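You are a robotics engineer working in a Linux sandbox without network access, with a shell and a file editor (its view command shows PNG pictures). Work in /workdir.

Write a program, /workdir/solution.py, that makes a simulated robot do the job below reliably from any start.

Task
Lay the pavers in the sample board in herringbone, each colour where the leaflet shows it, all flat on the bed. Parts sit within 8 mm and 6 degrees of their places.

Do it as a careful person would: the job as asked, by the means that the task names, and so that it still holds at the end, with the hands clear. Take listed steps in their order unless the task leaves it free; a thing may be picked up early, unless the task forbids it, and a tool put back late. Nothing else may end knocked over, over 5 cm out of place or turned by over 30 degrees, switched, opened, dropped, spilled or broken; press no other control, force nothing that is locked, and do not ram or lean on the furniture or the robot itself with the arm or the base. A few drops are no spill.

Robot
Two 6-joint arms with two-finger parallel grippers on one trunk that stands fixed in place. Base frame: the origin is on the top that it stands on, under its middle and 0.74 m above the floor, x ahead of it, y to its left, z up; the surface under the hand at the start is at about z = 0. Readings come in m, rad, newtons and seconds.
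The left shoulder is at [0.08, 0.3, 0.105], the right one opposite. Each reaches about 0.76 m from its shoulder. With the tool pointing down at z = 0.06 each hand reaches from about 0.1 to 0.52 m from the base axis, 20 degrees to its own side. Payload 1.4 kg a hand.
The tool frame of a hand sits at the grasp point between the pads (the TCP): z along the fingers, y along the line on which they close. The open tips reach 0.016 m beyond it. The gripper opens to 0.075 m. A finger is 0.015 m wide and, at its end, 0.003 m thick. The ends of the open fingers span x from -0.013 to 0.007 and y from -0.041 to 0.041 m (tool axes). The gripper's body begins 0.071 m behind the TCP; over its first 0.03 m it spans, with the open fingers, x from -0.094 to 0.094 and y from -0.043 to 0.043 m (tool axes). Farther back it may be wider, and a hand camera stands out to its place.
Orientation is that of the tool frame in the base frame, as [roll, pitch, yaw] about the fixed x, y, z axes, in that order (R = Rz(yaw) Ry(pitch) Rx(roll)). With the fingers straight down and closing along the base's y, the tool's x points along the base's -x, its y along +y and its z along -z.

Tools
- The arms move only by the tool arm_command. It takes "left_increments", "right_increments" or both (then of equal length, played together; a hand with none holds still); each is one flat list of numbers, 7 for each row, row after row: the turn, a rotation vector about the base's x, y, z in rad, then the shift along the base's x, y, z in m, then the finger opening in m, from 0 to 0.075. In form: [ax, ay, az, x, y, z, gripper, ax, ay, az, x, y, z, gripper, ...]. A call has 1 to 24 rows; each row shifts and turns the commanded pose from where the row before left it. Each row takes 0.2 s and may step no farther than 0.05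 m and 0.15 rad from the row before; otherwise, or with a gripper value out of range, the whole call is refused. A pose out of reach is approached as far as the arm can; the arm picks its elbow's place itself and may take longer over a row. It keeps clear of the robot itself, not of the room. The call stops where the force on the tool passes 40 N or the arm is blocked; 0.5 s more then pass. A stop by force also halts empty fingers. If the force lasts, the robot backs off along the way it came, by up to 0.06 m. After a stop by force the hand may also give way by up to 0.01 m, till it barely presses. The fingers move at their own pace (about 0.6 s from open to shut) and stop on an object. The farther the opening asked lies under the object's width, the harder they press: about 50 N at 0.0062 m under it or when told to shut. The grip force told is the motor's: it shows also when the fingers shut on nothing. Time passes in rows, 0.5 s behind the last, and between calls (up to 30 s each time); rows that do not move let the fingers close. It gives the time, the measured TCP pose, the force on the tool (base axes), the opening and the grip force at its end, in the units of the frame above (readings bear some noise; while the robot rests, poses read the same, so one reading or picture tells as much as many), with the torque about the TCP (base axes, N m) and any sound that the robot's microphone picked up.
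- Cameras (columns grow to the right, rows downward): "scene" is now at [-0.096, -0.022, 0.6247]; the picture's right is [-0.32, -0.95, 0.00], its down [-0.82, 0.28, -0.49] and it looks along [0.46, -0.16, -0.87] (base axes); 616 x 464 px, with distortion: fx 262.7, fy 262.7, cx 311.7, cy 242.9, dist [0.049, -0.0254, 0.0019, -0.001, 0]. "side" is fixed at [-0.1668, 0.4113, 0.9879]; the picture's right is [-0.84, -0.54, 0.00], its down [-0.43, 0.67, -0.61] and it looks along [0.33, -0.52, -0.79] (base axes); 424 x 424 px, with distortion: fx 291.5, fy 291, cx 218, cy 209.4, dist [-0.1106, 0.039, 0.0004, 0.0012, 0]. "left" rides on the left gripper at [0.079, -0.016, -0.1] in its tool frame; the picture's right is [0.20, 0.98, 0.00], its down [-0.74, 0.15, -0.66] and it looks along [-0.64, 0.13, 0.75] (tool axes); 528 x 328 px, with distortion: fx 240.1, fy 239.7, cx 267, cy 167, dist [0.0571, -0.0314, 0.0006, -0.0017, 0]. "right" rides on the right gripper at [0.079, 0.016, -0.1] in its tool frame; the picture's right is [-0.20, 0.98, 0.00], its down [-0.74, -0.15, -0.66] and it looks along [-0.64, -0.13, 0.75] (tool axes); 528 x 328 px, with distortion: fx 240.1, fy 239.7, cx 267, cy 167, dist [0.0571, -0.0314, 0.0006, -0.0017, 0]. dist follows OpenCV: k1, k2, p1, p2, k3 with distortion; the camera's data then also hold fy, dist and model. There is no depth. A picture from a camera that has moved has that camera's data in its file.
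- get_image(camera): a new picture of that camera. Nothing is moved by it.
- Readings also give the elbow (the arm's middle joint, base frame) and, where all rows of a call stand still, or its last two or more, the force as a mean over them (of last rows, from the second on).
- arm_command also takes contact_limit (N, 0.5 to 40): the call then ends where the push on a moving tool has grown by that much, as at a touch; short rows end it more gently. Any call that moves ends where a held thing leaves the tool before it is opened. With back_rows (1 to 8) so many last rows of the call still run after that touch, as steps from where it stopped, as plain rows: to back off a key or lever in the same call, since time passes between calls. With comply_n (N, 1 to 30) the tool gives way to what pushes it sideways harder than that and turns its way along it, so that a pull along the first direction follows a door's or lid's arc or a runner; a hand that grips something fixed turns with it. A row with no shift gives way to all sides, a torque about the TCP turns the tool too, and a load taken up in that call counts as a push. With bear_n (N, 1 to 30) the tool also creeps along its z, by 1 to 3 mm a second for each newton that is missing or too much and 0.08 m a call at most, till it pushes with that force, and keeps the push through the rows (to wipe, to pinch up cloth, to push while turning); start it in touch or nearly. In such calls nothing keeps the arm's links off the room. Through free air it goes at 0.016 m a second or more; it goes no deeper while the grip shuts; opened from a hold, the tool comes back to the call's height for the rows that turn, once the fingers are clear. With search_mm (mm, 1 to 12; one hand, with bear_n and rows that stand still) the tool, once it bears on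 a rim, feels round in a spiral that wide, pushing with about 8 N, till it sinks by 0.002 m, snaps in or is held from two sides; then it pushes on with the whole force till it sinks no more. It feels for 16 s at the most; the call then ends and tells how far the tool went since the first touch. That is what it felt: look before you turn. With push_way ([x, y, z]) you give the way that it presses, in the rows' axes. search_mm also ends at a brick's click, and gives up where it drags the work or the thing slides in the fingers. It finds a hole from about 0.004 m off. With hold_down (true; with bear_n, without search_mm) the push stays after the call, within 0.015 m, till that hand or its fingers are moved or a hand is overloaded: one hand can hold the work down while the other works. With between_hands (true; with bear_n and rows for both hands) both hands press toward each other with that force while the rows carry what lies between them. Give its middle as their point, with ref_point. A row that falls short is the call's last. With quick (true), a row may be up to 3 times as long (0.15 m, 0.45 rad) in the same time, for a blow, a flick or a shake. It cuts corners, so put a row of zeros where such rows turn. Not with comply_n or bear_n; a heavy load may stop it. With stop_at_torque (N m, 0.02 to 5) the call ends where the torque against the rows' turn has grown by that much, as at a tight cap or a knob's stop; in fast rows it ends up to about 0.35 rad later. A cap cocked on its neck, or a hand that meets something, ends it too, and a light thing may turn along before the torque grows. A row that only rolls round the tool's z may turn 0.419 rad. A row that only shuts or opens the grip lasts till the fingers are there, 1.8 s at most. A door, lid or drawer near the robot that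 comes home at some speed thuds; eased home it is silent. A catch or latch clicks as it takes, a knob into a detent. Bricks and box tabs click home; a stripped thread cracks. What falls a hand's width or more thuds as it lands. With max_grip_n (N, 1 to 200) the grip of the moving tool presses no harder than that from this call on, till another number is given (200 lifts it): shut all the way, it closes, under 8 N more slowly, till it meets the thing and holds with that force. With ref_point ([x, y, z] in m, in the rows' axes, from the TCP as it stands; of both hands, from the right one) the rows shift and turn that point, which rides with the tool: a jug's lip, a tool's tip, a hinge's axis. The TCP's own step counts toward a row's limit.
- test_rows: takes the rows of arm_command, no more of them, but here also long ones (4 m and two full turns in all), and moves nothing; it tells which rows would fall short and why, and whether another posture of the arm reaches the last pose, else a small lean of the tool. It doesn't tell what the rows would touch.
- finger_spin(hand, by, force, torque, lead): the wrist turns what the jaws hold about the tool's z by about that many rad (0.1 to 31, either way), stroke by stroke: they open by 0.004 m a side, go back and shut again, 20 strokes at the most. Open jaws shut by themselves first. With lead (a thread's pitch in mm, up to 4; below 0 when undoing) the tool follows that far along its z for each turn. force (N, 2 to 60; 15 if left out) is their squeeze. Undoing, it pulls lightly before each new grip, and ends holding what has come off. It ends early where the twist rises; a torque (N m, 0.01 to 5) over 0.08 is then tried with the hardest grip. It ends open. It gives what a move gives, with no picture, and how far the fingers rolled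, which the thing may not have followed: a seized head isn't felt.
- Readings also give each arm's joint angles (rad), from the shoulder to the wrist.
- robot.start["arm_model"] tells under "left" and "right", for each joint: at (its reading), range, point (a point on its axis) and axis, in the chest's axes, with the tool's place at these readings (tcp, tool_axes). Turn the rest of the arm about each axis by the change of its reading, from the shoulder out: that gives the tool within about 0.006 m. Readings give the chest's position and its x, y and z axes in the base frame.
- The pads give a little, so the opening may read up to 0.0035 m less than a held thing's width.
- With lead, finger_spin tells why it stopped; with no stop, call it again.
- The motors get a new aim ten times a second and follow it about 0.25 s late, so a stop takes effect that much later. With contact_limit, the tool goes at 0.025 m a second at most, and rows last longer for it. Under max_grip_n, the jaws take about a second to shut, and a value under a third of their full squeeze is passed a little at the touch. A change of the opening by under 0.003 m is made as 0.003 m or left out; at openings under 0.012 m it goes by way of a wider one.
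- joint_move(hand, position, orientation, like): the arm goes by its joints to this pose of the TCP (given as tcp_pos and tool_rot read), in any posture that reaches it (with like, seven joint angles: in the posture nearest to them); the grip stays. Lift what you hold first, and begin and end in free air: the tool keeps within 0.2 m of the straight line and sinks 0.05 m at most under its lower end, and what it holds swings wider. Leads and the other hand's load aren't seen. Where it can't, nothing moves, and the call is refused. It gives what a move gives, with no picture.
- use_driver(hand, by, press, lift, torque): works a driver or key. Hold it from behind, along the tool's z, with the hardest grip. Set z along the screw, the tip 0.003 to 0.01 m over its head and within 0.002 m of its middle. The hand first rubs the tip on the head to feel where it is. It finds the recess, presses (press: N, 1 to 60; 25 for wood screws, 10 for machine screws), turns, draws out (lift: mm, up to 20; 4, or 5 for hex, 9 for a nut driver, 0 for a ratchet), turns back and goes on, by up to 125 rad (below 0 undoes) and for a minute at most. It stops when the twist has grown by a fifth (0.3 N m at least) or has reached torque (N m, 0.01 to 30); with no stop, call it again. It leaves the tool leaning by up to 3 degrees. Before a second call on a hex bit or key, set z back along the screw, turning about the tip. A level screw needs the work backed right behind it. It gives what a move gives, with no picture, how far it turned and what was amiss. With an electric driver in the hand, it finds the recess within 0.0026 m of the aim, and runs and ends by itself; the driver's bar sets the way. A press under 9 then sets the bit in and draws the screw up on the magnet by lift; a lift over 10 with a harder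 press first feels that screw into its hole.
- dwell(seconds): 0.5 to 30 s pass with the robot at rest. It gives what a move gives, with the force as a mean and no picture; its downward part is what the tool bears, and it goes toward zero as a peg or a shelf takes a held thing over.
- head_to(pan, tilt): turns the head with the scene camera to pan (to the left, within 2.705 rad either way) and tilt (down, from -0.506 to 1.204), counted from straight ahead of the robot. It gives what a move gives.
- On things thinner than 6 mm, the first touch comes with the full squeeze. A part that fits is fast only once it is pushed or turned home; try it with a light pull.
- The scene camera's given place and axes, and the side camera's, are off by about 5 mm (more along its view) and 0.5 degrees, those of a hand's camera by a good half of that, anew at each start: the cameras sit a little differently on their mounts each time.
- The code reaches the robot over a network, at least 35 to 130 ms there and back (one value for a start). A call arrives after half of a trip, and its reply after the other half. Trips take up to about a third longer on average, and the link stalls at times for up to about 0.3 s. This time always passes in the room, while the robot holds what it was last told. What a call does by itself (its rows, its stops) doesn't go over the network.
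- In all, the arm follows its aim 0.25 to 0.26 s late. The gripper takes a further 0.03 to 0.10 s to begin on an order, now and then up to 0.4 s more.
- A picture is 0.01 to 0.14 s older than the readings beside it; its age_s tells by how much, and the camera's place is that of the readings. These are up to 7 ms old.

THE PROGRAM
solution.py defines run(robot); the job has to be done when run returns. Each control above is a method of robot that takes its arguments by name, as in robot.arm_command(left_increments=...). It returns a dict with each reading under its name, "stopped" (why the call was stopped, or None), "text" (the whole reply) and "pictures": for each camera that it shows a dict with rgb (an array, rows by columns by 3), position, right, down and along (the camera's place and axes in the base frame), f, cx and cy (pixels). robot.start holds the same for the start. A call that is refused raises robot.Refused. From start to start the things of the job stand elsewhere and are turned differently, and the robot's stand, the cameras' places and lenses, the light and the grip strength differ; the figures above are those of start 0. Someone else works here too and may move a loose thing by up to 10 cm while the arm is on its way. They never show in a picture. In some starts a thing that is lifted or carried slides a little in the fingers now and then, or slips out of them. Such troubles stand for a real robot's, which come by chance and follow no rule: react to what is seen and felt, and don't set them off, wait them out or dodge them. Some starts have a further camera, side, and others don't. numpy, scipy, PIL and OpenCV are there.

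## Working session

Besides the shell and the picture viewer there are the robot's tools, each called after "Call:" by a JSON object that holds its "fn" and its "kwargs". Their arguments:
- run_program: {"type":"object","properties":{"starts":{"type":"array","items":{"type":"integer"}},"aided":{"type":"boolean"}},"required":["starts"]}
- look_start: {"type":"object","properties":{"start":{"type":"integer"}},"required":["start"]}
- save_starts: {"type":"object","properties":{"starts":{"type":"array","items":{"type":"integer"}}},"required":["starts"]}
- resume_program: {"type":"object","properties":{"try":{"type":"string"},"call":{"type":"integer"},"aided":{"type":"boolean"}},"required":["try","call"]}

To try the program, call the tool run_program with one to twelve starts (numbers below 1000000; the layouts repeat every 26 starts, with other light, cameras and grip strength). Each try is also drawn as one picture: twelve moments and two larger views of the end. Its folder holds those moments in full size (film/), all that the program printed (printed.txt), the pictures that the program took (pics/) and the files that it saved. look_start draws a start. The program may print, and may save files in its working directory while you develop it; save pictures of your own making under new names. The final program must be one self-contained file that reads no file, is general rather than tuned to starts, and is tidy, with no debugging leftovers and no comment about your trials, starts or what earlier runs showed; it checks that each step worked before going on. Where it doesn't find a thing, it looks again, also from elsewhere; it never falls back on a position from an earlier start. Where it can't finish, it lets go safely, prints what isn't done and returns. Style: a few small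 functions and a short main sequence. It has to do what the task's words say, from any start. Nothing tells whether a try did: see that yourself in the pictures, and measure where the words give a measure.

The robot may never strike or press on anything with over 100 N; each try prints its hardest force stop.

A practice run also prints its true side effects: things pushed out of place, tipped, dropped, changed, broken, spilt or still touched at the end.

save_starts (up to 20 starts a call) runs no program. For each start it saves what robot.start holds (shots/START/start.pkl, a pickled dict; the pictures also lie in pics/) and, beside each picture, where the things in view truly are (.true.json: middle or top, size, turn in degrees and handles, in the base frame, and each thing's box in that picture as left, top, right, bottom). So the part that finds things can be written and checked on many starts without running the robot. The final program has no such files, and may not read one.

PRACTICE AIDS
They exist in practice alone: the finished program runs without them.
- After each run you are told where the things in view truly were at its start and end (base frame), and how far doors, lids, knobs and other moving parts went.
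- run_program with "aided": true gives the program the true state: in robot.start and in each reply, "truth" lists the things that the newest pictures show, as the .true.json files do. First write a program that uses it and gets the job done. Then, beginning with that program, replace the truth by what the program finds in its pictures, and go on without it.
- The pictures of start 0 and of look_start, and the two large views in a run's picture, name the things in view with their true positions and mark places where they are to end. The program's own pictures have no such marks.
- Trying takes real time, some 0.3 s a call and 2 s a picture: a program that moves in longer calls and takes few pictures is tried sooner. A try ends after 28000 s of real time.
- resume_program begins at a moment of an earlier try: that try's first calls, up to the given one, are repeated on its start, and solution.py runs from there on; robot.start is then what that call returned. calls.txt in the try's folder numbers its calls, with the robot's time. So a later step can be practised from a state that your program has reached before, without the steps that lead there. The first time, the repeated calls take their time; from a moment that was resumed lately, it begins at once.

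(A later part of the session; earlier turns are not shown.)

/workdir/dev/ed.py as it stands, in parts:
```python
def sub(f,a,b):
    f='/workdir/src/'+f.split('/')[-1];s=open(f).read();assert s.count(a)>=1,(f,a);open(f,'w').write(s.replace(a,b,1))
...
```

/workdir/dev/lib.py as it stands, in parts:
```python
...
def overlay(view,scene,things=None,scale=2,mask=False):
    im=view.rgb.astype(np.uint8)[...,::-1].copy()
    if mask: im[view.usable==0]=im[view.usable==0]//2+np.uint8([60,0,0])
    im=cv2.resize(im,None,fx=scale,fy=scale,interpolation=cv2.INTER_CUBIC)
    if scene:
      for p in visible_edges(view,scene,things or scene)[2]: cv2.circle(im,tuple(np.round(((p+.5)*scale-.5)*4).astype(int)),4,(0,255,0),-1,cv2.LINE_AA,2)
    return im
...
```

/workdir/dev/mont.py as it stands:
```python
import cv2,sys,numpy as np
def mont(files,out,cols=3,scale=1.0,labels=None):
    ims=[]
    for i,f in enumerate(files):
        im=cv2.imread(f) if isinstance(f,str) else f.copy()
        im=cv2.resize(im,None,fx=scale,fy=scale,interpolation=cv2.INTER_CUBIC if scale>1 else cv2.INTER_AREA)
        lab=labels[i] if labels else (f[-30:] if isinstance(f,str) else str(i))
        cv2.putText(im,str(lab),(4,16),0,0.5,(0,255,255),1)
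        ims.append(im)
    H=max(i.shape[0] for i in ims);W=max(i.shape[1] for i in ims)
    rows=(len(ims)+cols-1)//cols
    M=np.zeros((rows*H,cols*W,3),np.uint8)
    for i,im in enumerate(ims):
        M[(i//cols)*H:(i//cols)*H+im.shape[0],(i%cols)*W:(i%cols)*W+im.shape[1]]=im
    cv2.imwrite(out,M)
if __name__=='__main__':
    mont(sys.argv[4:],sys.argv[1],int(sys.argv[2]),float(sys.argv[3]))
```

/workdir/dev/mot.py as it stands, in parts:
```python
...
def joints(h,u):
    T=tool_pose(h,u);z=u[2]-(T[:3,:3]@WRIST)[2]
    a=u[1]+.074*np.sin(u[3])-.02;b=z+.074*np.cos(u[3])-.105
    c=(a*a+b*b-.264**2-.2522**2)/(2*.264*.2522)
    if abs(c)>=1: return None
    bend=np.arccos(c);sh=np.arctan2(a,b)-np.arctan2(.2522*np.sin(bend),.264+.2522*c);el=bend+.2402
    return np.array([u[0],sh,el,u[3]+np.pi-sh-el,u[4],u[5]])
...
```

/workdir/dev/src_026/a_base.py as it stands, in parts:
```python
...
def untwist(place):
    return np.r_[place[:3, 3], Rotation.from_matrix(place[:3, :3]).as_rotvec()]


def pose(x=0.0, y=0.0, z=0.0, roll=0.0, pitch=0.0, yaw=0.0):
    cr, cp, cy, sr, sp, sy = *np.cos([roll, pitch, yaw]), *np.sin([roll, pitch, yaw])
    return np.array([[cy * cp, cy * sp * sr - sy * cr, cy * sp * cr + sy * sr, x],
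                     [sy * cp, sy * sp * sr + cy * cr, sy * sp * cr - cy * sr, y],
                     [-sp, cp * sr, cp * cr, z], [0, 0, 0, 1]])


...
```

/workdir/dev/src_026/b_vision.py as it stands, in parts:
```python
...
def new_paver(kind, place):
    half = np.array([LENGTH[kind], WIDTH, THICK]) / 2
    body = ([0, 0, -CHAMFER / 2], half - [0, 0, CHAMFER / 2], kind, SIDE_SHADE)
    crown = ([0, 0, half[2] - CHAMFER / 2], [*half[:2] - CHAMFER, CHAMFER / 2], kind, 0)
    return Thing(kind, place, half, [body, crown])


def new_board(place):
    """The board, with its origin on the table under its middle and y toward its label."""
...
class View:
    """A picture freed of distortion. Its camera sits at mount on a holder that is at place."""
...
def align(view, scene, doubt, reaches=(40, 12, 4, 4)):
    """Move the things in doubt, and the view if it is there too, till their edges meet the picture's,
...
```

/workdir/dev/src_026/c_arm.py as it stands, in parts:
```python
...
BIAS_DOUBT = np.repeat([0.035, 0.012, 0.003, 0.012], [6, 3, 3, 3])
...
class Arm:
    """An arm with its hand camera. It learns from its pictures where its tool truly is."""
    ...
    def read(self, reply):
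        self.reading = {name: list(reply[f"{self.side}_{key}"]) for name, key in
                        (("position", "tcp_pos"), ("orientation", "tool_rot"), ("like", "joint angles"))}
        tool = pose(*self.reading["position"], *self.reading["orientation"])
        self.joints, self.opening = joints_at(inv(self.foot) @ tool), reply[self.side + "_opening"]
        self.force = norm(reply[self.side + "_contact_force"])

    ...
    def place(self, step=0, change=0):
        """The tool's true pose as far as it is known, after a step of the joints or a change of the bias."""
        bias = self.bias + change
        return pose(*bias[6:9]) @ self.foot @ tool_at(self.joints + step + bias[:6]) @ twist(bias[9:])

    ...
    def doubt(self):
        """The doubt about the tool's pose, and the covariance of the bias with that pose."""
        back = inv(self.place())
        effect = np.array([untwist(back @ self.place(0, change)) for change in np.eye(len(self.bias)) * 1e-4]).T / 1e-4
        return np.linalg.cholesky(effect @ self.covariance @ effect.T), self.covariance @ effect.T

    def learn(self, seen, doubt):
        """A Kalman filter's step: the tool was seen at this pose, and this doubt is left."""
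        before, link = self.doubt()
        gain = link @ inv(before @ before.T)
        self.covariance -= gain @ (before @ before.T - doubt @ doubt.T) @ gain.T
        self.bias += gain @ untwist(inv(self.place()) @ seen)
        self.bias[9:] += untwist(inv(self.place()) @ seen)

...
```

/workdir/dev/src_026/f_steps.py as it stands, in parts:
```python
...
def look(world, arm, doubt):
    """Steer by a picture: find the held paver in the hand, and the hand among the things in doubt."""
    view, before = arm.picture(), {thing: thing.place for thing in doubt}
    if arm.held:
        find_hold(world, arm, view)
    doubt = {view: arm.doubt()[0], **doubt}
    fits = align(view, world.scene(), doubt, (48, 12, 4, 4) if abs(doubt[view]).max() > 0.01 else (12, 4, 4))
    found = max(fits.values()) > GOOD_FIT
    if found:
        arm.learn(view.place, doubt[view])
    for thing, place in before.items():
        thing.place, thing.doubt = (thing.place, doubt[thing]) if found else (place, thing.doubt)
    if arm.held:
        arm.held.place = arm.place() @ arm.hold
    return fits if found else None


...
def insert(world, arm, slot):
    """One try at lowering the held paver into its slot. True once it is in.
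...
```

View /tmp/a.png

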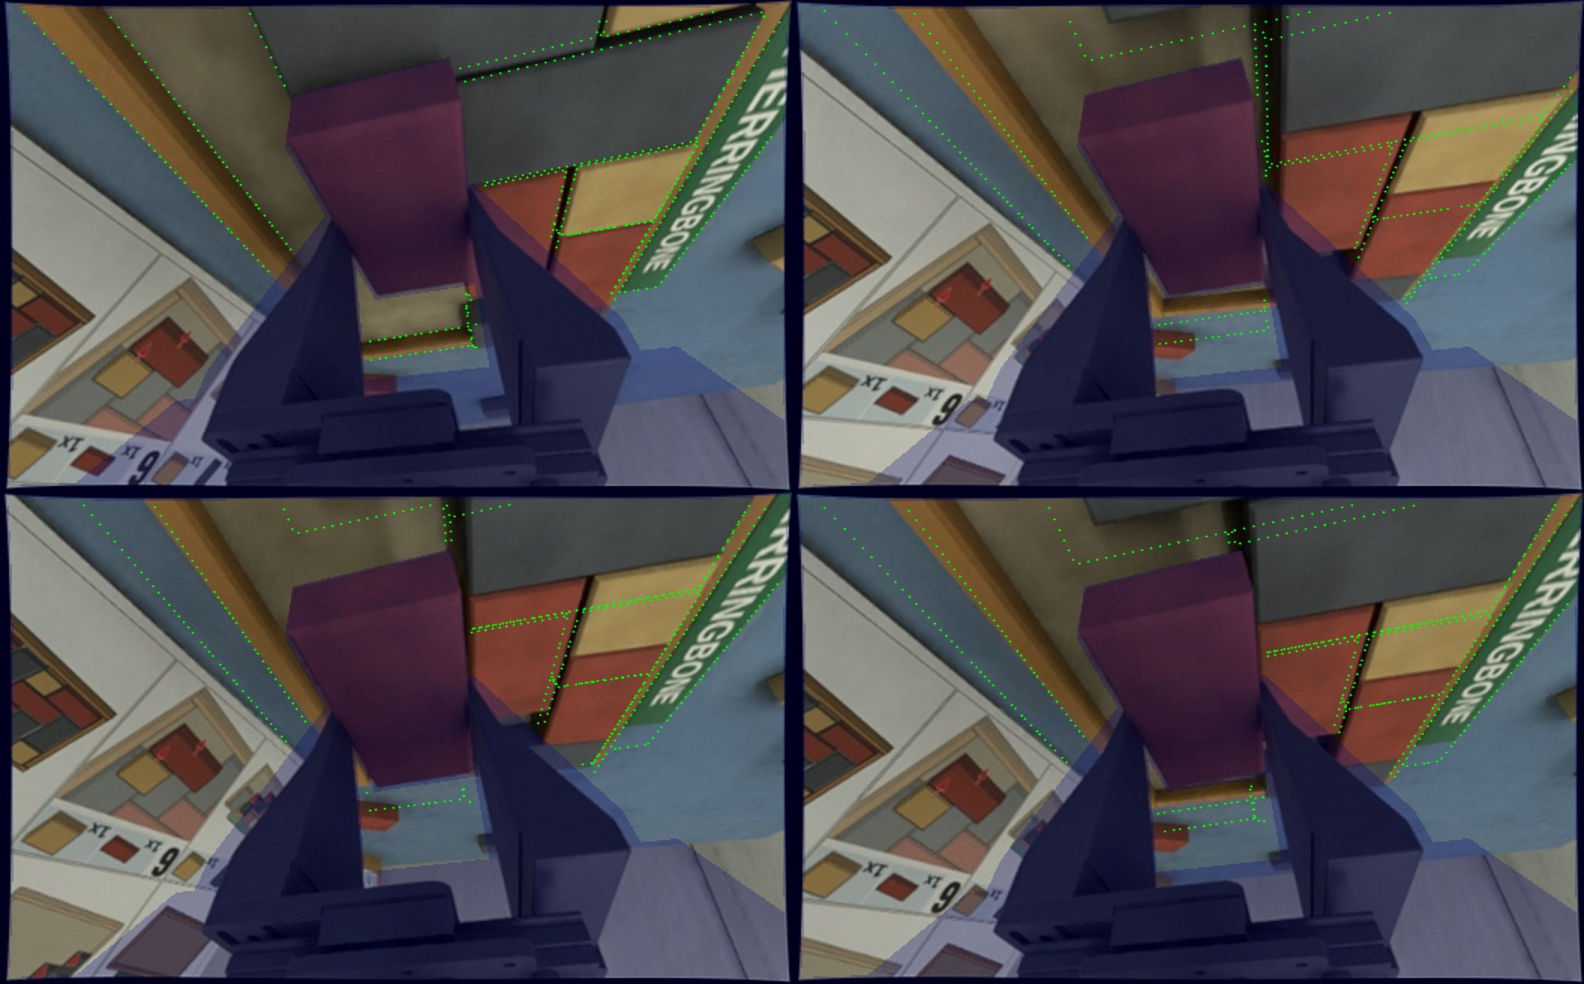

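```bash
cd /workdir && grep -n 'board(' runs/026_start7/trace.txt | cut -c1-70; python - <<'E'
import pickle,numpy as np
L=pickle.load(open('runs/026_start7/log.pkl','rb'))
for i in range(402,412):
    n,k,o=L[i]
    print(i,n,len(k.get('right_increments',[]))//7,o.get('clock'),o.get('right_tcp_pos'),o.get('right_tool_rot'),o.get('right_joint angles'),o.get('right_contact_force'),[ (c,p.get('age_s'),np.round(p['position'],4)) for c,p in o.get('pictures',{}).items()],[a for a in o if a not in L[402][2]])
    if o.get('truth'): print('   ',[(t['name'],t['centre'],t['yaw']) for t in o['truth'] if 'board' in t['name']])
E
```

```text
2:  24   34.8 board(0.410,0.110,0.000,85) buff(0.270,-0.227,0.013,60) 
487: 454  600.5 board(0.410,0.110,0.000,85) buff(0.176,0.227,0.013,40)
402 get_image 0 None None None None None [('right', 0.041, array([ 0.4446, -0.3676,  0.1573]))] []
    [('sample board', [0.398, 0.099, 0.013], 86.0)]
403 arm_command 9 525.4 [0.3508, -0.35, 0.1331] [-3.136, 0.026, -2.789] [-0.106, 0.213, 0.0, 1.553, 1.351, 1.564, -0.459] [3.5, -0.5, -1.7] [] ['clock', 'left_tcp_pos', 'left_tool_rot', 'left_contact_force', 'left_torque', 'left_opening', 'left_finger_force', 'left_joint angles', 'left_elbow', 'right_tcp_pos', 'right_tool_rot', 'right_contact_force', 'right_torque', 'right_opening', 'right_finger_force', 'right_joint angles', 'right_elbow', "right joints allow a turn about the tool's z of", 'chest position', 'chest axes', 'head pan, tilt']
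    [('sample board', [0.398, 0.099, 0.013], 86.0)]
404 arm_command 10 528.0 [0.3054, -0.1181, 0.1318] [-3.135, 0.017, -1.728] [0.726, 0.237, 0.0, 1.529, 1.358, 1.566, -0.688] [-1.9, -1.5, -3.4] [] ['clock', 'left_tcp_pos', 'left_tool_rot', 'left_contact_force', 'left_torque', 'left_opening', 'left_finger_force', 'left_joint angles', 'left_elbow', 'right_tcp_pos', 'right_tool_rot', 'right_contact_force', 'right_torque', 'right_opening', 'right_finger_force', 'right_joint angles', 'right_elbow', "right joints allow a turn about the tool's z of", 'chest position', 'chest axes', 'head pan, tilt']
    [('sample board', [0.398, 0.099, 0.013], 86.0)]
405 arm_command 9 530.4 [0.4322, 0.0438, 0.0907] [-3.14, 0.327, -1.693] [0.731, 1.004, 0.0, 0.456, 1.433, 1.36, -0.691] [-3.2, -3.0, -4.1] [] ['clock', 'left_tcp_pos', 'left_tool_rot', 'left_contact_force', 'left_torque', 'left_opening', 'left_finger_force', 'left_joint angles', 'left_elbow', 'right_tcp_pos', 'right_tool_rot', 'right_contact_force', 'right_torque', 'right_opening', 'right_finger_force', 'right_joint angles', 'right_elbow', "right joints allow a turn about the tool's z of", 'chest position', 'chest axes', 'head pan, tilt']
    [('sample board', [0.398, 0.099, 0.013], 86.0)]
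406 get_image 0 None None None None None [('right', 0.047, array([ 0.403 , -0.0598,  0.1584]))] []
    [('sample board', [0.398, 0.099, 0.013], 86.0)]
407 arm_command 8 533.0 [0.4436, 0.0582, 0.0856] [-3.117, 0.377, -1.677] [0.731, 1.065, 0.0, 0.363, 1.41, 1.34, -0.693] [0.8, 0.4, -2.9] [] ['clock', 'left_tcp_pos', 'left_tool_rot', 'left_contact_force', 'left_torque', 'left_opening', 'left_finger_force', 'left_joint angles', 'left_elbow', 'right_tcp_pos', 'right_tool_rot', 'right_contact_force', 'right_torque', 'right_opening', 'right_finger_force', 'right_joint angles', 'right_elbow', "right joints allow a turn about the tool's z of", 'chest position', 'chest axes', 'head pan, tilt']
    [('sample board', [0.398, 0.099, 0.013], 86.0)]
408 get_image 0 None None None None None [('right', 0.034, array([ 0.4132, -0.0485,  0.1488]))] []
    [('sample board', [0.398, 0.099, 0.013], 86.0)]
409 arm_command 5 535.0 [0.4367, 0.0523, 0.1231] [-3.091, 0.41, -1.667] [0.73, 0.974, 0.0, 0.391, 1.433, 1.335, -0.693] [2.6, 2.0, -1.9] [] ['clock', 'left_tcp_pos', 'left_tool_rot', 'left_contact_force', 'left_torque', 'left_opening', 'left_finger_force', 'left_joint angles', 'left_elbow', 'right_tcp_pos', 'right_tool_rot', 'right_contact_force', 'right_torque', 'right_opening', 'right_finger_force', 'right_joint angles', 'right_elbow', "right joints allow a turn about the tool's z of", 'chest position', 'chest axes', 'head pan, tilt']
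    [('sample board', [0.398, 0.099, 0.013], 86.0)]
410 arm_command 4 536.4 [0.4358, 0.0519, 0.1088] [-3.111, 0.386, -1.674] [0.731, 0.993, 0.0, 0.407, 1.428, 1.34, -0.693] [-0.7, -1.8, -3.8] [] ['clock', 'left_tcp_pos', 'left_tool_rot', 'left_contact_force', 'left_torque', 'left_opening', 'left_finger_force', 'left_joint angles', 'left_elbow', 'right_tcp_pos', 'right_tool_rot', 'right_contact_force', 'right_torque', 'right_opening', 'right_finger_force', 'right_joint angles', 'right_elbow', "right joints allow a turn about the tool's z of", 'chest position', 'chest axes', 'head pan, tilt']
    [('sample board', [0.398, 0.099, 0.013], 86.0)]
411 get_image 0 None None None None None [('right', 0.047, array([ 0.4051, -0.0553,  0.171 ]))] []
    [('sample board', [0.398, 0.099, 0.013], 86.0)]
```

```bash
cd /workdir && cat dev/lib.py | head -40; cat > dev/moving.py <<'E'
import sys,pickle,numpy as np
sys.path.insert(0,'/workdir')
exec(open('src/a_base.py').read())
for run in sys.argv[1:]:
    L=pickle.load(open(run+'/log.pkl','rb'));last=L[0][2];mount={};out=[]
    def cam(p): 
        T=np.eye(4);T[:3,:3]=np.c_[p['right'],p['down'],p['along']];T[:3,3]=p['position'];return T
    for s in ('left','right'): mount[s]=inv(pose(*last[s+'_tcp_pos'],*last[s+'_tool_rot']))@cam(last['pictures'][s])
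    for i,(n,k,o) in enumerate(L):
        if 'left_tcp_pos' in o: last=o
        if n=='get_image' and k['camera'] in mount:
            s=k['camera'];T=pose(*last[s+'_tcp_pos'],*last[s+'_tool_rot'])@mount[s]
            out.append((norm(T[:3,3]-o['pictures'][s]['position'])*1e3,i))
    d=np.array(out)[:,0];print(run,len(d),'med %.2f'%np.median(d),[(round(a,1),i) for a,i in sorted(out)[::-1][:6]])
E
python dev/moving.py runs/026_*
```

```text
import sys,pickle,glob,time;sys.path.insert(0,'/workdir/dev')
for _f in sorted(glob.glob('/workdir/src/[a-y]_*.py')): exec(compile(open(_f).read(),_f,'exec'))
from mont import mont
from truth import truth,start
np.set_printoptions(precision=1,suppress=True,linewidth=200,formatter={'float':lambda v:'%5.1f'%v})
def overlay(view,scene,things=None,scale=2,mask=False):
    im=view.rgb.astype(np.uint8)[...,::-1].copy()
    if mask: im[view.usable==0]=im[view.usable==0]//2+np.uint8([60,0,0])
    im=cv2.resize(im,None,fx=scale,fy=scale,interpolation=cv2.INTER_CUBIC)
    if scene:
      for p in visible_edges(view,scene,things or scene)[2]: cv2.circle(im,tuple(np.round(((p+.5)*scale-.5)*4).astype(int)),4,(0,255,0),-1,cv2.LINE_AA,2)
    return im
def true_board(T):
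    t=[t for t in T if t['name']=='sample board'][0];return pose(*t['centre'][:2],yaw=np.radians(t['yaw']))@pose(y=-.0165)
runs/026_start1 339 med 0.46 [(np.float64(1.8), 1091), (np.float64(1.7), 1087), (np.float64(1.6), 1026), (np.float64(1.5), 1048), (np.float64(1.4), 1079), (np.float64(1.4), 1093)]
runs/026_start16 258 med 1.01 [(np.float64(2.2), 293), (np.float64(2.1), 241), (np.float64(1.9), 188), (np.float64(1.9), 764), (np.float64(1.9), 826), (np.float64(1.9), 282)]
runs/026_start17 267 med 0.67 [(np.float64(1.3), 743), (np.float64(1.3), 62), (np.float64(1.3), 86), (np.float64(1.3), 256), (np.float64(1.2), 311), (np.float64(1.2), 248)]
runs/026_start23 270 med 0.49 [(np.float64(1.4), 527), (np.float64(1.1), 574), (np.float64(1.1), 795), (np.float64(1.1), 788), (np.float64(1.0), 109), (np.float64(1.0), 632)]
runs/026_start3 256 med 0.46 [(np.float64(2.2), 792), (np.float64(2.1), 102), (np.float64(2.0), 796), (np.float64(1.9), 117), (np.float64(1.8), 112), (np.float64(1.8), 110)]
runs/026_start6 280 med 0.65 [(np.float64(1.7), 101), (np.float64(1.6), 700), (np.float64(1.6), 883), (np.float64(1.6), 706), (np.float64(1.5), 712), (np.float64(1.5), 694)]
runs/026_start7 311 med 0.83 [(np.float64(2.2), 933), (np.float64(2.2), 926), (np.float64(2.1), 918), (np.float64(2.1), 928), (np.float64(2.1), 914), (np.float64(2.0), 701)]
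runs/026_start9 300 med 0.50 [(np.float64(1.9), 804), (np.float64(1.9), 939), (np.float64(1.8), 812), (np.float64(1.7), 449), (np.float64(1.7), 435), (np.float64(1.7), 809)]
```

```bash
cd /workdir && cat dev/replay2.py | head -40
```

```text
"""replay2.py run lo hi: replays the run's own solution.py and prints joint-level detail of moves between calls lo..hi"""
import sys,pickle,os
run_,lo,hi=sys.argv[1],int(sys.argv[2]),int(sys.argv[3])
src=open(f'runs/{run_}/solution.py').read().split('# ================= development harness')[0];exec(src)
L=pickle.load(open(f'runs/{run_}/log.pkl','rb'))
class End(BaseException): pass
class Rb:
    class Refused(Exception): pass
    def __init__(s): s.start=L[0][2];s.i=0
    def __getattr__(s,n):
        def f(**k):
            s.i+=1
            if s.i>hi: raise End
            assert L[s.i][0]==n,(s.i,n,L[s.i][0])
            return L[s.i][2]
        return f
r=Rb();mv=Arm.move;f=lambda v:' '.join('%4.0f'%x for x in v*1e3)
def move(s,goal,pace=.035):
    j,c=s.joints,s.command;o=mv(s,goal,pace)
    if r.i>=lo: print(r.i,'want',f((goal-j)[1:4]),'| cmd',f((s.command-c)[1:4]),'| got',f((s.joints-j)[1:4]),'| lag',f((s.command-s.joints)[1:4]),'| sag',f(s.sag[1:4]),'| fr',f(s.friction()[1:4]),'|',s.heading[1:4])
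    return o
Arm.move=move
try: run(r)
except End: pass
```

```bash
cd /workdir && cat > dev/r7.py <<'E'
exec(open('dev/lib.py').read())
run='runs/026_start7'
L=pickle.load(open(run+'/log.pkl','rb'));A=pickle.load(open(run+'/align.pkl','rb'))
def _u(T): e=untwist(T);return np.r_[e[:3]*1e3,np.degrees(e[3:])]
class R: start=L[0][2]
ims=[]
for n in (406,408,411,414):
    a=[a for a in A if a['n']==n and a['cam'] is not None][0]
    v=View(L[n][2]['pictures']['right']);v.mount=a['mount'];v.place=a['place'];v.usable=np.unpackbits(a['usable'])[:v.usable.size].reshape(v.usable.shape)
    scene=[new_board(p) if k=='board' else new_paver(k,p) for k,p,d,_ in a['scene']]
    arm=Arm(R,'right');arm.read([o for _,_,o in L[:n] if 'right_tcp_pos' in o][-1])
    d={v:arm.doubt()[0],**{t:x[2] for t,x in zip(scene,a['scene']) if x[2] is not None}}
    f=align(v,scene,d,(48,12,4,4))
    print(n,_u(inv(a['place'])@v.place),np.round(list(f.values()),2).tolist(),'vs raw',_u(inv(arm.place())@v.place),arm.joints.round(3).tolist(), (v.place[:3,3]*1e3))
    ims.append(overlay(v,scene,scale=1.5))
cv2.imwrite('/tmp/a.png',np.vstack([np.hstack(ims[:2]),np.hstack(ims[2:])]))
E
python dev/r7.py
```

```text
406 [ 19.5  -0.5   7.7  -1.8   4.3  -0.0] [0.57, 0.16, 0.56, 0.84, 0.81, 0.84, 0.75, 0.57] vs raw [ 13.4   0.0  10.0  -2.0   6.5  -2.2] [0.73, 1.006, 0.451, 1.434, 0.212, 0.691] [431.0  34.4  76.9]
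408 [ -7.9  -4.7 -12.5   2.3  -2.6  -0.7] [0.91, 0.0, 0.32, 0.84, 0.68, 0.68, 0.53, 0.14] vs raw [  2.4   1.3   6.3   0.1   3.0  -2.3] [0.731, 1.047, 0.402, 1.391, 0.23, 0.694] [441.9  57.9  78.4]
411 [ -9.3  -7.0 -12.7   1.9  -2.5  -0.6] [0.91, 0.0, 0.0, 0.83, 0.79, 0.77, 0.5, 0.89] vs raw [  0.5  -1.4   6.3  -0.3   3.1  -2.2] [0.731, 0.996, 0.402, 1.431, 0.232, 0.694] [437.6  53.5 102.8]
414 [ -8.7  -5.2 -12.5   2.7  -2.9  -0.4] [0.67, 0.0, 0.53, 0.87, 0.76, 0.75, 0.42, 0.44] vs raw [  1.0   0.1   5.9   0.6   2.6  -2.0] [0.732, 1.021, 0.409, 1.439, 0.235, 0.691] [432.6  51.8  88.3]
```

```bash
cd /workdir && python - <<'E'
exec(open('dev/ed.py').read())
sub('f_steps.py','''        arm.learn(view.place, doubt[view])
    for thing''','''        arm.learn(view.place, doubt[view])
    else:
        arm.covariance += np.diag(BIAS_DOUBT ** 2) / 8  # the next look searches more widely
    for thing''')
E
dev/mk.sh
```

```text
1523 solution.py
```

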